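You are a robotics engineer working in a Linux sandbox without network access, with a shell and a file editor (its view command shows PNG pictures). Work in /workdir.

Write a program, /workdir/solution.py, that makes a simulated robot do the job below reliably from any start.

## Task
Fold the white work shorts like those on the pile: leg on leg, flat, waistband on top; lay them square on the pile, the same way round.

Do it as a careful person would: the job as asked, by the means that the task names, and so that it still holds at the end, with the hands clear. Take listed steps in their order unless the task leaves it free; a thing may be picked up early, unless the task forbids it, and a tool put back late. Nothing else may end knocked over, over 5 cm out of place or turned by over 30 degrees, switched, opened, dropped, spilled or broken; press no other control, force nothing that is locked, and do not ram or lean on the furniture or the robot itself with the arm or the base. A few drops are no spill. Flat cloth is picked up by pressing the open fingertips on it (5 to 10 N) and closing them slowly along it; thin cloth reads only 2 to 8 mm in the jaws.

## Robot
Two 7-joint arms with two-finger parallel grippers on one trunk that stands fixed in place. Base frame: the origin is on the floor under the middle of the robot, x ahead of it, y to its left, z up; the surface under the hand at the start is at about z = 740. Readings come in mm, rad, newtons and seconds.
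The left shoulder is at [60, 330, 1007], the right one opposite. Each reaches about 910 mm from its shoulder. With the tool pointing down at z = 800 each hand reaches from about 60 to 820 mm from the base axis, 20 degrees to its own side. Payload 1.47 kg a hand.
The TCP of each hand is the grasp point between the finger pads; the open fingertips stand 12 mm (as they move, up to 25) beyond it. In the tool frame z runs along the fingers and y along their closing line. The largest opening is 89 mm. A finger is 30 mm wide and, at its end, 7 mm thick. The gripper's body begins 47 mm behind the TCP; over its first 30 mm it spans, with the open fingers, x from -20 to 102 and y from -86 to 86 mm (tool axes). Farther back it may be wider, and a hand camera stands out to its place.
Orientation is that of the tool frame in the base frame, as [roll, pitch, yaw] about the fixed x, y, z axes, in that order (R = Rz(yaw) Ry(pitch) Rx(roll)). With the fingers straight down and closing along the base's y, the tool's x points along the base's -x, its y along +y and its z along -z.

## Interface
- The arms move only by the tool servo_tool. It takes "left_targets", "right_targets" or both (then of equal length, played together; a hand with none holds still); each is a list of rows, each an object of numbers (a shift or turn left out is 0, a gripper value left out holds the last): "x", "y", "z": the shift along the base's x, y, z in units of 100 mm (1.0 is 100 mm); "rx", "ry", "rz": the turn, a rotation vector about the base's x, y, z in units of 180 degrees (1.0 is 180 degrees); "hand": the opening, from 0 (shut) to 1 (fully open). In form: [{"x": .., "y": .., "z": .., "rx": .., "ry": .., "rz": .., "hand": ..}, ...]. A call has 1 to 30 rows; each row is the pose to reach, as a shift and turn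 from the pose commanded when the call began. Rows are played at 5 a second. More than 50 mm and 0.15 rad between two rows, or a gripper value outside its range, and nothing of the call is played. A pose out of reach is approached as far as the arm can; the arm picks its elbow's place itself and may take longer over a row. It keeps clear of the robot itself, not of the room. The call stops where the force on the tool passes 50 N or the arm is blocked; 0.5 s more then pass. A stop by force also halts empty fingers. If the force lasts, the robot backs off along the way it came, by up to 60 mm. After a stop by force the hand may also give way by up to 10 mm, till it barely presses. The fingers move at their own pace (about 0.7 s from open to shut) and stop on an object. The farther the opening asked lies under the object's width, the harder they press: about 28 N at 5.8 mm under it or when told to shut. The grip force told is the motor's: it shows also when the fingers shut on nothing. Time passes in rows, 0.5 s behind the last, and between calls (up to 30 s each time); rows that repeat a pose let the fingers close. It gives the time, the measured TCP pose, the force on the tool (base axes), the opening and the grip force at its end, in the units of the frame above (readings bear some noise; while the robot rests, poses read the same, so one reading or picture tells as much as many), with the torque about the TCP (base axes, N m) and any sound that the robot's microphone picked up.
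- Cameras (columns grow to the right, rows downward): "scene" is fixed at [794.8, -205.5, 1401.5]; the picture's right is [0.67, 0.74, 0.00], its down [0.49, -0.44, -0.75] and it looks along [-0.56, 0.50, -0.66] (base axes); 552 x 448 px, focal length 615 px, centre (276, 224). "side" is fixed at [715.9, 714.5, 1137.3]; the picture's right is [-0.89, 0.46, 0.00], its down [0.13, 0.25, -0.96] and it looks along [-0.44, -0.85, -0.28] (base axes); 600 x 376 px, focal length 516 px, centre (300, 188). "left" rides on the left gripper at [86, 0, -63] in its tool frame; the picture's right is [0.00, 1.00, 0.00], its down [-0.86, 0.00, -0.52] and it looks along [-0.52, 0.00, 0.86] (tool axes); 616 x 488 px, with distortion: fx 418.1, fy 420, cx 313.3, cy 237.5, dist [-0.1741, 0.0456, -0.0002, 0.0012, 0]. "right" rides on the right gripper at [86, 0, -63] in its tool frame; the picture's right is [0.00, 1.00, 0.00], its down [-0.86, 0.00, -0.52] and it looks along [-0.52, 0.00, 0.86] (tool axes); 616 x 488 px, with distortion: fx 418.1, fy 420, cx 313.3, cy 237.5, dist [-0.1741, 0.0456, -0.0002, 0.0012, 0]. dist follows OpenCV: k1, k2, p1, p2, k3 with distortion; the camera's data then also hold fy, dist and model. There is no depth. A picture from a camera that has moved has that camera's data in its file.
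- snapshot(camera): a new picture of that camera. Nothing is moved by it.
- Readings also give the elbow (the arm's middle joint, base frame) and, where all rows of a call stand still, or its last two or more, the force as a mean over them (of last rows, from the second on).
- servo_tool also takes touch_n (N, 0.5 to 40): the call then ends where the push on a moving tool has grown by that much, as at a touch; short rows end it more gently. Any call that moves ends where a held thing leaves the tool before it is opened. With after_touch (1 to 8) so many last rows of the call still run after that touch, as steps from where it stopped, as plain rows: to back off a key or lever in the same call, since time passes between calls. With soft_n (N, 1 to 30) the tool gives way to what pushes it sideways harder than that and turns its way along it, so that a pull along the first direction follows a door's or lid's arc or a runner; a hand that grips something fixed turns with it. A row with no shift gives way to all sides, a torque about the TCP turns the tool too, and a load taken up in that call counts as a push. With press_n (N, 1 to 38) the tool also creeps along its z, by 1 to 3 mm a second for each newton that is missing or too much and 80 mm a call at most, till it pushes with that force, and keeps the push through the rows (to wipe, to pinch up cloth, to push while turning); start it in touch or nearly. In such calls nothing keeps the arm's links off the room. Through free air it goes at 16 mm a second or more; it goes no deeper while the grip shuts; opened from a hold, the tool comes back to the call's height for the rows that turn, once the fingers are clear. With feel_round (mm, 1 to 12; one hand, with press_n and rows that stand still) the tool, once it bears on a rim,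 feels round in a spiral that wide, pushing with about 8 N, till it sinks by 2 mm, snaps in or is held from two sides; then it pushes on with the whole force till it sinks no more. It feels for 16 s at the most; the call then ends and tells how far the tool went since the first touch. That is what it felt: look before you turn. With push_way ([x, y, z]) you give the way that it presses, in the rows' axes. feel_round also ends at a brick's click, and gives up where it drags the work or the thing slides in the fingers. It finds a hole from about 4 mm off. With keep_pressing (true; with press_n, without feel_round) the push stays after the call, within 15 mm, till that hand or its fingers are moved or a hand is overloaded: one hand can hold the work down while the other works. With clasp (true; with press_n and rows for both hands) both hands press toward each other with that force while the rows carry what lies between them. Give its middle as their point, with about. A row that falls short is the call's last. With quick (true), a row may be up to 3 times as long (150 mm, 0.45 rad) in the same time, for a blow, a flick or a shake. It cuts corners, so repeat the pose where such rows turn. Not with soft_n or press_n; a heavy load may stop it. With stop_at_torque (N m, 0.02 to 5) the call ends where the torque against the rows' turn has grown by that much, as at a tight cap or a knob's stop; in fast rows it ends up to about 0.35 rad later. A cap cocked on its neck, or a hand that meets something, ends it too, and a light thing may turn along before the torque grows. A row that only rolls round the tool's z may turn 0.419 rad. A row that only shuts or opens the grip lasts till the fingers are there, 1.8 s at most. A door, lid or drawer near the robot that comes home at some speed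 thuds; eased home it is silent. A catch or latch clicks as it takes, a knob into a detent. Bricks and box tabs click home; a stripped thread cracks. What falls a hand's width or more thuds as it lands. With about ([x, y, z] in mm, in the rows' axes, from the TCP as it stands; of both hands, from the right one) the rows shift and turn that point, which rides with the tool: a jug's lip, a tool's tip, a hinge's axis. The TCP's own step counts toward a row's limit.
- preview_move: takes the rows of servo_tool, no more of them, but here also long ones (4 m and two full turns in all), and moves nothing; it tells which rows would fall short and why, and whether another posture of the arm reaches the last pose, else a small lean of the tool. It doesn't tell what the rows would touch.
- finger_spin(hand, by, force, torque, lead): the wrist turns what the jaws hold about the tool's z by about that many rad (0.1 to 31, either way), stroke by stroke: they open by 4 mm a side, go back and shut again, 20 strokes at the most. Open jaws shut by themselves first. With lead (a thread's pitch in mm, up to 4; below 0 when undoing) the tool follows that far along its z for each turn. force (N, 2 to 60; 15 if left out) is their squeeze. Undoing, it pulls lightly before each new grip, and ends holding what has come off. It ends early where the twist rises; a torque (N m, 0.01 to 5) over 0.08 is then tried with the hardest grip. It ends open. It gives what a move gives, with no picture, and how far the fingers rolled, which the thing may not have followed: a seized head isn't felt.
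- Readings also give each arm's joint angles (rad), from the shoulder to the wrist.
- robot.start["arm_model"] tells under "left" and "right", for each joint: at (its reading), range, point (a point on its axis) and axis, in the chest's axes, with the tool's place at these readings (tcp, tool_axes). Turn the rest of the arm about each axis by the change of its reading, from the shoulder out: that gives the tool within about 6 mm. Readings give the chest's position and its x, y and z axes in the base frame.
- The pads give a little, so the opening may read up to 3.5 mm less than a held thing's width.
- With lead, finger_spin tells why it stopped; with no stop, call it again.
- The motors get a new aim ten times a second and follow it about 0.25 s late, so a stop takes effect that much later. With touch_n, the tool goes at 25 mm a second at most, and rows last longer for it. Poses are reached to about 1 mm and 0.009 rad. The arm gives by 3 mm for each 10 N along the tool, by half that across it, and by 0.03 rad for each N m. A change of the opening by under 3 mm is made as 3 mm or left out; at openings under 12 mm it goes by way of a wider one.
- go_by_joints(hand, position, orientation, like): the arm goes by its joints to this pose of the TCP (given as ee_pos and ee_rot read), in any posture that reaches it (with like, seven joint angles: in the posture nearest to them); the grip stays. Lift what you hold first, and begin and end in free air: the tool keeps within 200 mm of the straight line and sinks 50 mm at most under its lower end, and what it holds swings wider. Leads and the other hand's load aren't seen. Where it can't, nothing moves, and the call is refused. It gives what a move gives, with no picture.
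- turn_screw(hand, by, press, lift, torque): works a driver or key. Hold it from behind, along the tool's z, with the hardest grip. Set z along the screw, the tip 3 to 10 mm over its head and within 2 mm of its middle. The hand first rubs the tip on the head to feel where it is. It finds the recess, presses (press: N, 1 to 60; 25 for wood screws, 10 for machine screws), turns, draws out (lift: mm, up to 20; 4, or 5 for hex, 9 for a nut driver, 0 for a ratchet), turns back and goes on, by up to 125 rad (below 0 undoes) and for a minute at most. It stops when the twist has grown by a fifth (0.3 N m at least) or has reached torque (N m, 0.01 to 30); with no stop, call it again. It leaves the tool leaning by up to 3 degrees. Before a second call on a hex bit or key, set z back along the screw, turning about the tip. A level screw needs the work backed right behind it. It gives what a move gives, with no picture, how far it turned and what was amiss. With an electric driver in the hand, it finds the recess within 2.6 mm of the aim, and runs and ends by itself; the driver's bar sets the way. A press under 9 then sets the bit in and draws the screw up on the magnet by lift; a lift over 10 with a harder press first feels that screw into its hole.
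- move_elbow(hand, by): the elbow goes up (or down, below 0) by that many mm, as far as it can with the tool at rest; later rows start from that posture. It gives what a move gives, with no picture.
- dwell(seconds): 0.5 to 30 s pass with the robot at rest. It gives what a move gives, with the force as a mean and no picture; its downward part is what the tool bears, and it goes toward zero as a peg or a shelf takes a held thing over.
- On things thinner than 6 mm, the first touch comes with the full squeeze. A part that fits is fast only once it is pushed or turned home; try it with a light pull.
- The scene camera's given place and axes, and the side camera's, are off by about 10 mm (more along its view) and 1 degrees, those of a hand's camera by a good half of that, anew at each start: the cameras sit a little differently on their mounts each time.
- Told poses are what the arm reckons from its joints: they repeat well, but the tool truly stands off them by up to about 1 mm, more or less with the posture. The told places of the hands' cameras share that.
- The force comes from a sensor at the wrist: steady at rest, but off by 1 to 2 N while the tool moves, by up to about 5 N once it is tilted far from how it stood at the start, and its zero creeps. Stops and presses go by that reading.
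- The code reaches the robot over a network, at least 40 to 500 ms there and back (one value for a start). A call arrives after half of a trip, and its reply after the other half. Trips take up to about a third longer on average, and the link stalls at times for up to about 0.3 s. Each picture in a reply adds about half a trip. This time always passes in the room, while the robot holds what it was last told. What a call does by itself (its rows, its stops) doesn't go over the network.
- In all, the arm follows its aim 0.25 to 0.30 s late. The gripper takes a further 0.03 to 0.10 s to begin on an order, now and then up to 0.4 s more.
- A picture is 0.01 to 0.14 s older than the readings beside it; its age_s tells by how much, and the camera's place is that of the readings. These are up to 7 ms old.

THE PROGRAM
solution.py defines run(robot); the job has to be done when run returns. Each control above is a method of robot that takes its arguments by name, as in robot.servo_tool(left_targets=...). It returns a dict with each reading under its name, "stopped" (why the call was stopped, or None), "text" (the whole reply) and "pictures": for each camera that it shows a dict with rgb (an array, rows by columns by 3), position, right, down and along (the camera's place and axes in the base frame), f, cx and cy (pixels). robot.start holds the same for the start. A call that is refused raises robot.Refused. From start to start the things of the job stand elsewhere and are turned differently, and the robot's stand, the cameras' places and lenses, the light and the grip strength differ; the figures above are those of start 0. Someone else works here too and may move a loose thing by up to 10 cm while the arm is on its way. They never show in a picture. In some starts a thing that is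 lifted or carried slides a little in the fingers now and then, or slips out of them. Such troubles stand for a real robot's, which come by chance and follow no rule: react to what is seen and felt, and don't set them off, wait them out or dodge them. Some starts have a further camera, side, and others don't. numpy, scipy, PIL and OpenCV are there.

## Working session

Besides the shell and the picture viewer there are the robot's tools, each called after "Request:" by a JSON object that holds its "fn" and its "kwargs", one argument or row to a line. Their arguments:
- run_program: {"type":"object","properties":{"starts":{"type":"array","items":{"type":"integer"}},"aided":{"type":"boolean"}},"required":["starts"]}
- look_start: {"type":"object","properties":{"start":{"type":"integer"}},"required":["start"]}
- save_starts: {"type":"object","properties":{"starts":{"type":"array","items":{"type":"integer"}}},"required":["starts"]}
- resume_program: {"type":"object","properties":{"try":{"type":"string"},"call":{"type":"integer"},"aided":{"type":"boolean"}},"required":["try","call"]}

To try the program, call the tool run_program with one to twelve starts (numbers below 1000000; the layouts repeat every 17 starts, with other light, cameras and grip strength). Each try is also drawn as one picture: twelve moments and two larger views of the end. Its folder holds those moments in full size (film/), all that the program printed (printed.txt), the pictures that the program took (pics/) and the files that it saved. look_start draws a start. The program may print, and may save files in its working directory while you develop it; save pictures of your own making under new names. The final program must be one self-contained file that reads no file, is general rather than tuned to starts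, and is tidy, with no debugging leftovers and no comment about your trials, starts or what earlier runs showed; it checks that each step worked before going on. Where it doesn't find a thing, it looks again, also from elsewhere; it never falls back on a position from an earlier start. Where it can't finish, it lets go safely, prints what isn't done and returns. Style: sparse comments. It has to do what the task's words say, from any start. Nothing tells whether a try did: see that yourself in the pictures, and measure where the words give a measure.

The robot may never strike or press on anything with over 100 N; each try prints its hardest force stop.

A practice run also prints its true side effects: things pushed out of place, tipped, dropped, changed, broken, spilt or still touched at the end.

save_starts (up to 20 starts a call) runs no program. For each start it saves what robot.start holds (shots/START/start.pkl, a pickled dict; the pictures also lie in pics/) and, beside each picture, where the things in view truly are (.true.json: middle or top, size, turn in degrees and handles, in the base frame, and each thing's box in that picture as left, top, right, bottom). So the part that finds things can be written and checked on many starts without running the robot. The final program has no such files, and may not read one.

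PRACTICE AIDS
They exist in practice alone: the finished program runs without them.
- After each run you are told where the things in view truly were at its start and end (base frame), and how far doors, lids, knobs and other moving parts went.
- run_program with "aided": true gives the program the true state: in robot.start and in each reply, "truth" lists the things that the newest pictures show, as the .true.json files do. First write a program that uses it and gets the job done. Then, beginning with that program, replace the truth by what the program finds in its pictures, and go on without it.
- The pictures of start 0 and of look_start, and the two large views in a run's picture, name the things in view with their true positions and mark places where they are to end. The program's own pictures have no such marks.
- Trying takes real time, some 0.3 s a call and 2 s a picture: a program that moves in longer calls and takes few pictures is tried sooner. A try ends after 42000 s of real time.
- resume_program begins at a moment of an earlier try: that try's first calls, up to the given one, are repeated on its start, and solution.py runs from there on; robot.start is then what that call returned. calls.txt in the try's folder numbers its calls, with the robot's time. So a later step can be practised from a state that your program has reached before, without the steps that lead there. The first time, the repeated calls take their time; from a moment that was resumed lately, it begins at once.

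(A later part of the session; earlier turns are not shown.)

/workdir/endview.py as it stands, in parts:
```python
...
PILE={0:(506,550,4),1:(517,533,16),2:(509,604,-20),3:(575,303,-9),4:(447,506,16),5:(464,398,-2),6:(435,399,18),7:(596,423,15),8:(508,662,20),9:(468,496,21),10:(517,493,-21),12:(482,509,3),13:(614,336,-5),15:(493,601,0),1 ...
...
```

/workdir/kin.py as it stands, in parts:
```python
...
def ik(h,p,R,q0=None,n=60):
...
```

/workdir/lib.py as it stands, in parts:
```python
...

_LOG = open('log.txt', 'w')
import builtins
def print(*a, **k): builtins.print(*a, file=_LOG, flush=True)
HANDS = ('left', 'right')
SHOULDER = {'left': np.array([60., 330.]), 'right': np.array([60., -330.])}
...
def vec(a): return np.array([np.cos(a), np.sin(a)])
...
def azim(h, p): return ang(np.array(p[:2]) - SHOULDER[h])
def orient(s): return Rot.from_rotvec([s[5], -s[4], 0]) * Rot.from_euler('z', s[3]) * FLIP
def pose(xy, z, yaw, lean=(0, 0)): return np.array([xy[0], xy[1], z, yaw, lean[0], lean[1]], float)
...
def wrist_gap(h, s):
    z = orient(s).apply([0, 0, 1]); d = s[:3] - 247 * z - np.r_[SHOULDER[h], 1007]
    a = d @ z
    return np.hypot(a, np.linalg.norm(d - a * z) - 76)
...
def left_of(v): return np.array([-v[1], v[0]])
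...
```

View /workdir/pics/s1.png

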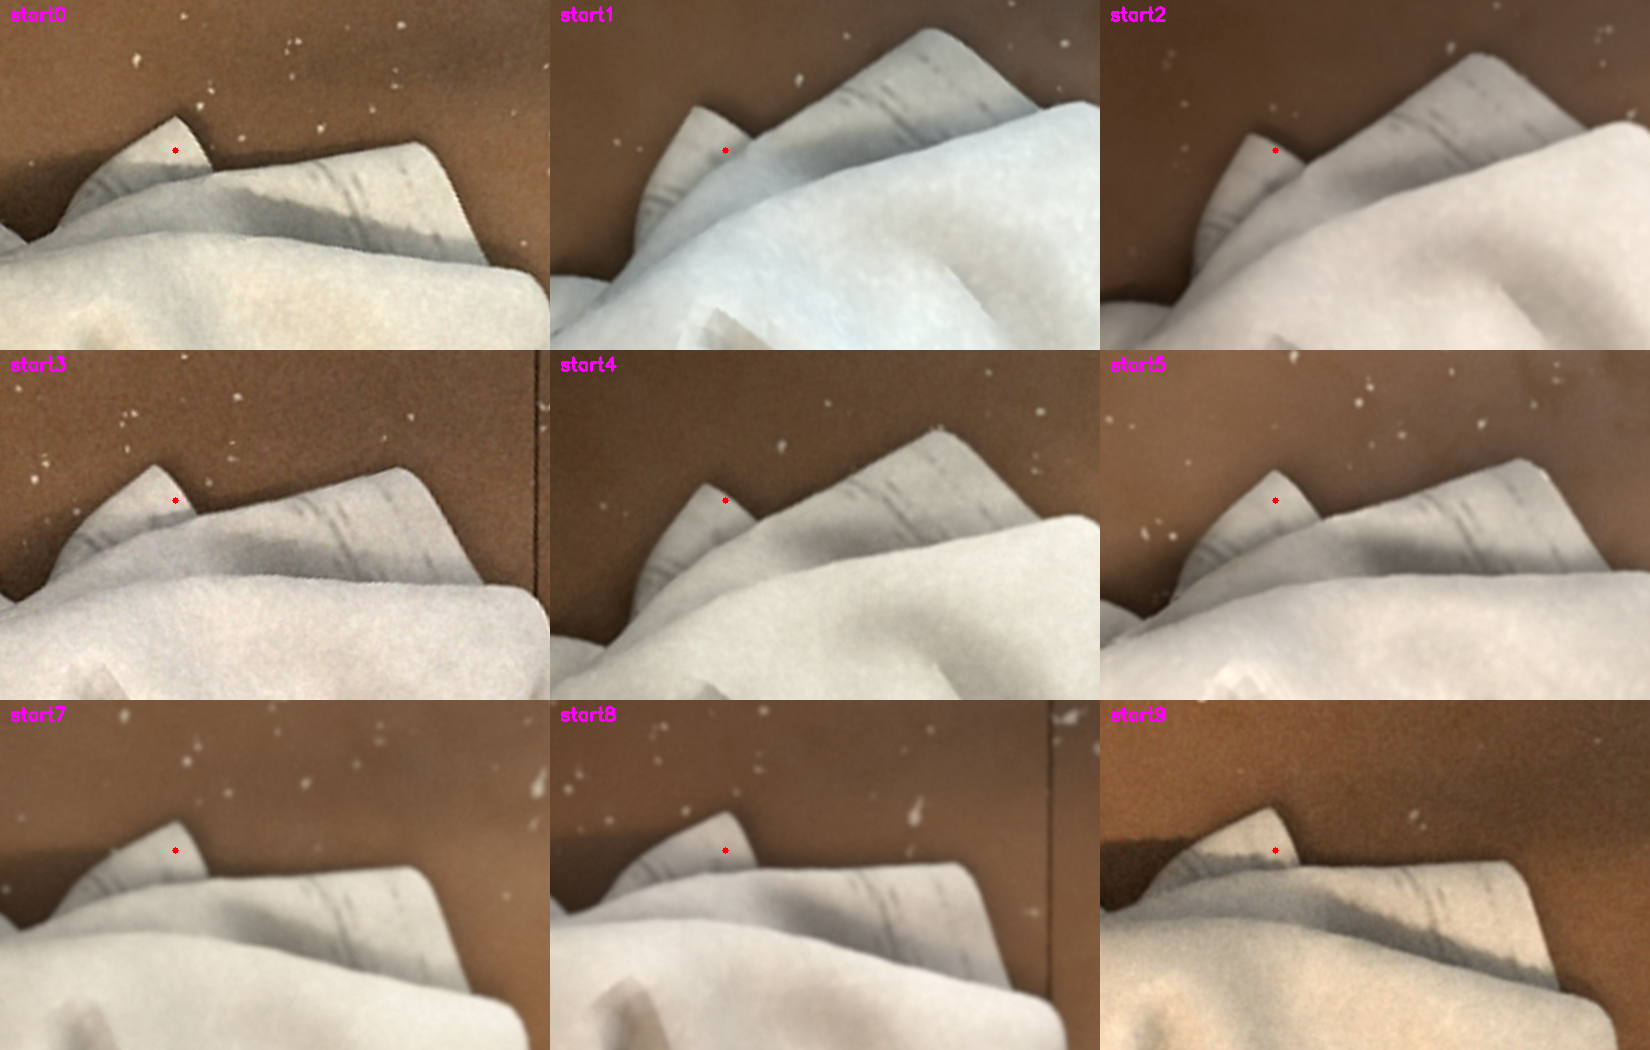

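```bash
cd /workdir && for s in 1 2 3 4 5 7 8 9 10 15; do grep -B3 -E "meet the other|near the other|left the tool|robot's body" runs/007_start$s/log.txt | grep -v '^--' | sed "s/^/$s: /" | cut -c1-210; done; cat kin.py | head -60; cat dry.py | head -70
```

```text
1: onto t 133.3 real 2922 
1:    l [346.5, 482.4, 812.4, 1.86, 0.47, 0.14] F[1.0, -1.0, 0.6] w7.2 g21.4 q[-1.1, -0.4, 0.9, 2.9, 1.8, 0.2, -0.0] 
1:    r [408.5, 252.8, 813.1, 1.86, 0.49, 0.14] F[0.0, 1.6, -0.6] w6.4 g18.4 q[1.5, 0.8, -0.5, 1.7, -0.1, 0.5, -0.5]
1:    ! left hand out of reach, approached as far as the arm can: row 14 (row 14: the arm would meet the robot's body; short by 6.0 mm and 0.017 rad)
2: onto t 102.3 real 2202 
2:    l [401.4, 721.1, 811.6, 1.22, 0.47, -0.17] F[0.3, -2.1, 1.0] w3.1 g28.2 q[-1.0, 0.4, -0.0, 2.1, 0.8, 0.7, -0.4] 
2:    r [322.4, 490.1, 805.8, -0.35, 0.76, 0.71] F[1.0, 2.1, -0.3] w3.1 g27.5 q[1.6, 1.4, -0.7, 0.8, -0.3, 0.3, 2.4]
2:    ! right hand out of reach, approached as far as the arm can: row 11 (row 11: the arm would meet the other arm; short by 3.0 mm and 0.0 rad)
2: off t 104.5 real 2259 
2:    l [377.5, 729.4, 841.2, 1.22, 0.47, -0.17] F[-0.7, -0.8, 0.4] w35.2 g0.0 q[-1.0, 0.3, -0.1, 2.1, 0.8, 0.8, -0.4] 
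2:    r [320.8, 490.1, 807.1, -0.34, 0.75, 0.71] F[0.5, -0.3, 0.3] w35.2 g0.1 q[1.6, 1.4, -0.7, 0.8, -0.3, 0.3, 2.3]
2:    ! right hand out of reach, approached as far as the arm can: row 1 (row 1: the arm would meet the other arm; short by 38.0 mm and 0.0 rad)
2: look t 105.8 real 2281 
2:    l [383.5, 711.6, 872.2, 1.14, 0.47, -0.12] F[-0.4, -0.4, 0.3] w88.8 g0.1 q[-0.9, 0.2, -0.1, 2.2, 0.7, 0.8, -0.4] 
2:    r [321.5, 481.9, 809.8, -0.34, 0.76, 0.71] F[0.2, 0.1, 0.0] w88.8 g0.1 q[1.6, 1.4, -0.7, 0.9, -0.4, 0.2, 2.4]
2:    ! right hand out of reach, approached as far as the arm can: row 1 (row 1: the arm would meet the other arm; short by 103.0 mm and 0.087 rad)
2: look t 117.7 real 2571 
2:    l [514.4, 751.8, 953.6, -0.24, 0.04, 0.02] F[0.1, -0.3, -0.1] w88.8 g0.0 q[-0.9, 0.5, 0.2, 1.4, -0.1, 1.2, -0.9] 
2:    r [321.5, 472.9, 813.8, -0.34, 0.75, 0.7] F[0.1, 0.0, -0.3] w88.8 g0.0 q[1.6, 1.3, -0.7, 1.0, -0.4, 0.2, 2.4]
2:    ! right hand out of reach, approached as far as the arm can: row 1 (row 1: the arm would meet the other arm; short by 102.0 mm and 0.087 rad)
5: onto t 113.2 real 2491 
5:    l [337.3, 547.1, 813.8, 1.54, 0.49, -0.02] F[0.2, -0.5, 0.9] w5.2 g6.7 q[-2.8, 0.5, 1.8, 2.9, -0.3, 0.1, 0.8] 
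5:    r [323.6, 337.7, 814.1, 1.53, 0.5, -0.01] F[1.5, 1.6, 1.1] w4.9 g27.8 q[1.5, 1.0, -0.3, 1.1, -0.3, 1.0, -0.0]
5:    ! left hand out of reach, approached as far as the arm can: row 11 (row 11: the arm would meet the robot's body; short by 9.0 mm and 0.017 rad)
8: drag t 135.2 real 2847 
8:    l [414.5, 731.8, 817.3, 0.35, -0.01, -0.01] F[0.0, -0.1, -0.3] w0.0 g23.0 q[-0.9, 0.4, 0.1, 1.9, -0.1, 0.8, -0.5] 
8:    r [351.0, -462.9, 1151.2, 0.0, 0.54, 0.0] F[0.0, 0.8, 0.3] w88.8 g0.0 q[1.1, -1.5, -0.5, 2.3, -1.0, 1.8, 0.5]
8:    ! stopped in row 3 (left hand): the held thing left the tool; the commanded pose is now the measured one
9:    l [258.8, 495.0, 883.5, 1.94, 0.48, 0.19] F[0.8, 0.9, -1.1] w35.2 g0.0 q[-1.9, -0.6, 0.5, 2.9, -2.0, -0.8, 2.8] 
9:    r [355.9, 258.1, 894.9, 1.93, 0.48, 0.2] F[1.0, 0.7, 2.3] w36.1 g0.1 q[1.7, 0.6, -0.6, 1.8, -0.1, 0.5, -0.6]
9:    ! stops so far: 1
9:    ! stopped in row 3 (left hand): the arm was blocked (arm near the other arm); the commanded pose is now the measured one
10: off t 128.7 real 2864 
10:    l [408.9, 691.4, 930.9, 1.21, 0.47, -0.17] F[-0.5, -0.2, -0.3] w35.2 g0.0 q[-0.0, 0.1, -1.0, 2.1, 0.7, 1.0, -0.2] 
10:    r [321.9, 444.9, 898.5, 1.2, 0.69, 0.38] F[-0.3, -0.1, 0.3] w35.6 g0.1 q[1.6, 1.1, -0.4, 0.8, -0.3, 0.7, 0.4]
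10:    ! right hand out of reach, approached as far as the arm can: row 3 (row 3: the arm would meet the other arm; short by 31.0 mm and 0.017 rad)
import numpy as np, pickle
from scipy.spatial.transform import Rotation as Rot
from scipy.optimize import least_squares
D=pickle.load(open('/workdir/shots/0/start.pkl','rb'))
def rod(a,t):
    K=np.array([[0,-a[2],a[1]],[a[2],0,-a[0]],[-a[1],a[0],0]])
    return np.eye(3)+np.sin(t)*K+(1-np.cos(t))*K@K
def fk(h,q,full=False):
    m=D['arm_model'][h]; R=np.eye(3); t=np.array(D['chest position'],float); pts=[];ax=[]
    for i in range(7):
        a=np.array(m['axis'][i]); a=a/np.linalg.norm(a); p=np.array(m['point'][i])
        pts.append(R@p+t); ax.append(R@a)
        Ri=rod(a,q[i]-m['at'][i]); t=R@(p-Ri@p)+t; R=R@Ri
    out=R@np.array(m['tcp'])+t, R@np.array(m['tool_axes']).T
    return out+(np.array(pts),np.array(ax)) if full else out
def ik(h,p,R,q0=None,n=60):
    m=D['arm_model'][h]; rg=np.array(m['range']); q=np.array(q0 if q0 is not None else m['at'],float)
    R=R.as_matrix() if hasattr(R,'as_matrix') else R
    for i in range(n):
        a,B,pts,ax=fk(h,q,True)
        e=np.r_[(np.array(p)-a)/200,Rot.from_matrix(R@B.T).as_rotvec()]
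        if np.linalg.norm(e)<1e-3: break
        J=np.vstack([np.cross(ax,a-pts).T/200,ax.T])
        dq=J.T@np.linalg.solve(J@J.T+.01*np.eye(6),e)
        q=np.clip(q+dq*min(1,.3/np.abs(dq).max()),rg[:,0]+.03,rg[:,1]-.03)
    return q,np.linalg.norm(e[:3])*200,np.linalg.norm(e[3:])
if __name__=='__main__':
    def down(yaw=0.0, lean=0.0):
        return Rot.from_euler('z', yaw) * Rot.from_euler('y', lean) * Rot.from_euler('xyz', [np.pi, 0, np.pi])
    for z,lean in [(750,0),(800,0),(1000,0),(1150,0),(1250,0),(1300,-.5),(1400,-.8),(1500,-1.2),(1600,-1.57)]:
        print('z',z,'lean',lean)
        for x in range(850,199,-100):
            s=''
            for y in range(800,-501,-50):
                az=np.arctan2(y-330,x-60)
                R=Rot.from_euler('z',az)*down(0,lean)
                q,e,r=ik('left',[x,y,z],R,[-az,0,0,1.5,0,1.5,0]) 
                q2,e2,r2=ik('left',[x,y,z],R,[-az,0,0,1.5,0,1.5,2.8]) 
                s+='#' if min(e+r*100,e2+r2*100)<2 else '.'
            print(x,s)
"""kinematics-only stand-in for the robot: catches coding errors and bad rows"""
import pickle, json, glob, sys, runpy, copy, numpy as np
from scipy.spatial.transform import Rotation as Rot
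class Refused(Exception): pass
class Dry:
    Refused=Refused
    def __init__(s,k):
        s.start=pickle.load(open(f'/workdir/shots/{k}/start.pkl','rb'))
        s.truth=[t for f in glob.glob(f'/workdir/shots/{k}/pics/*.true.json') for t in json.load(open(f))['things']]
        s.start['truth']=s.truth; s.cur={a:b for a,b in s.start.items() if a not in('pictures',)}; s.cur['text']=''
    def out(s): return copy.deepcopy(s.cur)
    def servo_tool(s,**kw):
        n=0
        for h in ('left','right'):
            rows=kw.get(h+'_targets')
            if not rows: continue
            assert len(rows)<=30; assert n in(0,len(rows)); n=len(rows)
            m=3 if kw.get('quick') else 1
            p0=np.array(s.cur[h+'_ee_pos']); R0=Rot.from_euler('xyz',s.cur[h+'_ee_rot']); p,R=p0,R0
            for r in rows:
                q=p0+100*np.array([r.get(a,0) for a in 'xyz']); Q=Rot.from_rotvec(np.pi*np.array([r.get('r'+a,0) for a in 'xyz']))*R0
                assert np.linalg.norm(q-p)<=50*m and (Q*R.inv()).magnitude()<=.15*m,(np.linalg.norm(q-p),(Q*R.inv()).magnitude())
                p,R=q,Q
                if 'hand' in r: assert 0<=r['hand']<=1; s.cur[h+'_width']=max(3,89*r['hand'])
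            s.cur[h+'_ee_pos']=p.tolist(); s.cur[h+'_ee_rot']=R.as_euler('xyz').tolist()
        s.cur['time']=round(s.cur['time']+n*.2+.8,1); return s.out()
    def go_by_joints(s,hand,position,orientation,like=None):
        s.cur[hand+'_ee_pos']=position; s.cur[hand+'_ee_rot']=orientation; return s.out()
    def dwell(s,seconds): return s.out()
    def snapshot(s,camera): return {'truth':s.truth,'pictures':{camera:s.start['pictures'][camera]},'text':'','stopped':None}
if __name__=='__main__':
    for k in sys.argv[1:]: runpy.run_path('/workdir/solution.py')['run'](Dry(int(k)))
```

```bash
cd /workdir && python - <<'E'
import numpy as np, builtins
src=open('lib.py').read().replace("_LOG = open('log.txt', 'w')","").replace("def print(*a, **k): builtins.print(*a, file=_LOG, flush=True)","")
exec(src)
from endview import PILE
import kin
def ok(xy,z,yaw,lim=640,ml=1.5):
    s=pose(xy,z,yaw); u=vec(azim('right',xy))
    for a in np.arange(0,ml,.03):
        s[4:]=a*u; s[:3]=np.r_[xy,z]-22*orient(s).apply([0,0,1])
        if wrist_gap('right',s)<lim: return True,a,s
    return False,a,s
for z in (1050,950,795):
  for lim in (640,655):
    d=next(d for d in np.arange(1000,600,-2) if ok(SHOULDER['right']+d*vec(1),z,1.8,lim)[0]); _,a,s=ok(SHOULDER['right']+d*vec(1),z,1.8,lim)
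    q,e,r=kin.ik('right',s[:3],orient(s),[1,1,0,.6,0,.6,0],200)
    print(z,lim,d,round(a,2),q.round(2),round(e,1),round(r,3))
for k,(x,y,a) in PILE.items():
    f=vec(np.radians(a)); l=left_of(f); K=np.array([x,y])-125*f+139*l; out=[]
    for s,z in ((262,1045),(200,1000),(130,950),(60,870),(0,795)):
        o=next((o for o in np.arange(0,600,5) if ok(K+s*f-(242+o)*l,z,np.radians(a+90))[0]),None); out.append(o)
    print(k,a,out)
E
```

```text
1050 640 918 1.32 [ 0.96  1.16  0.04  0.72 -0.29 -0.06 -0.55] 0.0 0.0
1050 655 932 1.26 [ 1.    1.31 -0.    0.4   0.    0.16 -0.8 ] 6.1 0.003
950 640 916 1.14 [ 0.95  1.24  0.07  0.72 -0.24  0.04 -0.63] 0.1 0.0
950 655 932 1.2 [ 1.    1.44 -0.    0.4   0.    0.1  -0.8 ] 5.8 0.001
795 640 894 1.02 [ 0.96  1.43  0.04  0.72 -0.26 -0.03 -0.59] 0.2 0.0
795 655 910 1.05 [ 1.    1.62 -0.    0.4   0.    0.08 -0.8 ] 6.3 0.0
0 4 [np.int64(90), np.int64(35), np.int64(0), np.int64(0), np.int64(0)]
1 16 [np.int64(175), np.int64(75), np.int64(0), np.int64(0), np.int64(0)]
2 -20 [np.int64(45), np.int64(30), np.int64(20), np.int64(20), np.int64(35)]
3 -9 [np.int64(0), np.int64(0), np.int64(0), np.int64(0), np.int64(0)]
4 16 [np.int64(50), np.int64(0), np.int64(0), np.int64(0), np.int64(0)]
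5 -2 [np.int64(0), np.int64(0), np.int64(0), np.int64(0), np.int64(0)]
6 18 [np.int64(0), np.int64(0), np.int64(0), np.int64(0), np.int64(0)]
7 15 [np.int64(140), np.int64(15), np.int64(0), np.int64(0), np.int64(0)]
8 20 [np.int64(480), np.int64(295), np.int64(170), np.int64(90), np.int64(50)]
9 21 [np.int64(100), np.int64(0), np.int64(0), np.int64(0), np.int64(0)]
10 -21 [np.int64(0), np.int64(0), np.int64(0), np.int64(0), np.int64(0)]
12 3 [np.int64(20), np.int64(0), np.int64(0), np.int64(0), np.int64(0)]
13 -5 [np.int64(0), np.int64(0), np.int64(0), np.int64(0), np.int64(0)]
15 0 [np.int64(110), np.int64(65), np.int64(25), np.int64(0), np.int64(0)]
16 17 [np.int64(535), np.int64(355), np.int64(235), np.int64(160), np.int64(115)]
```

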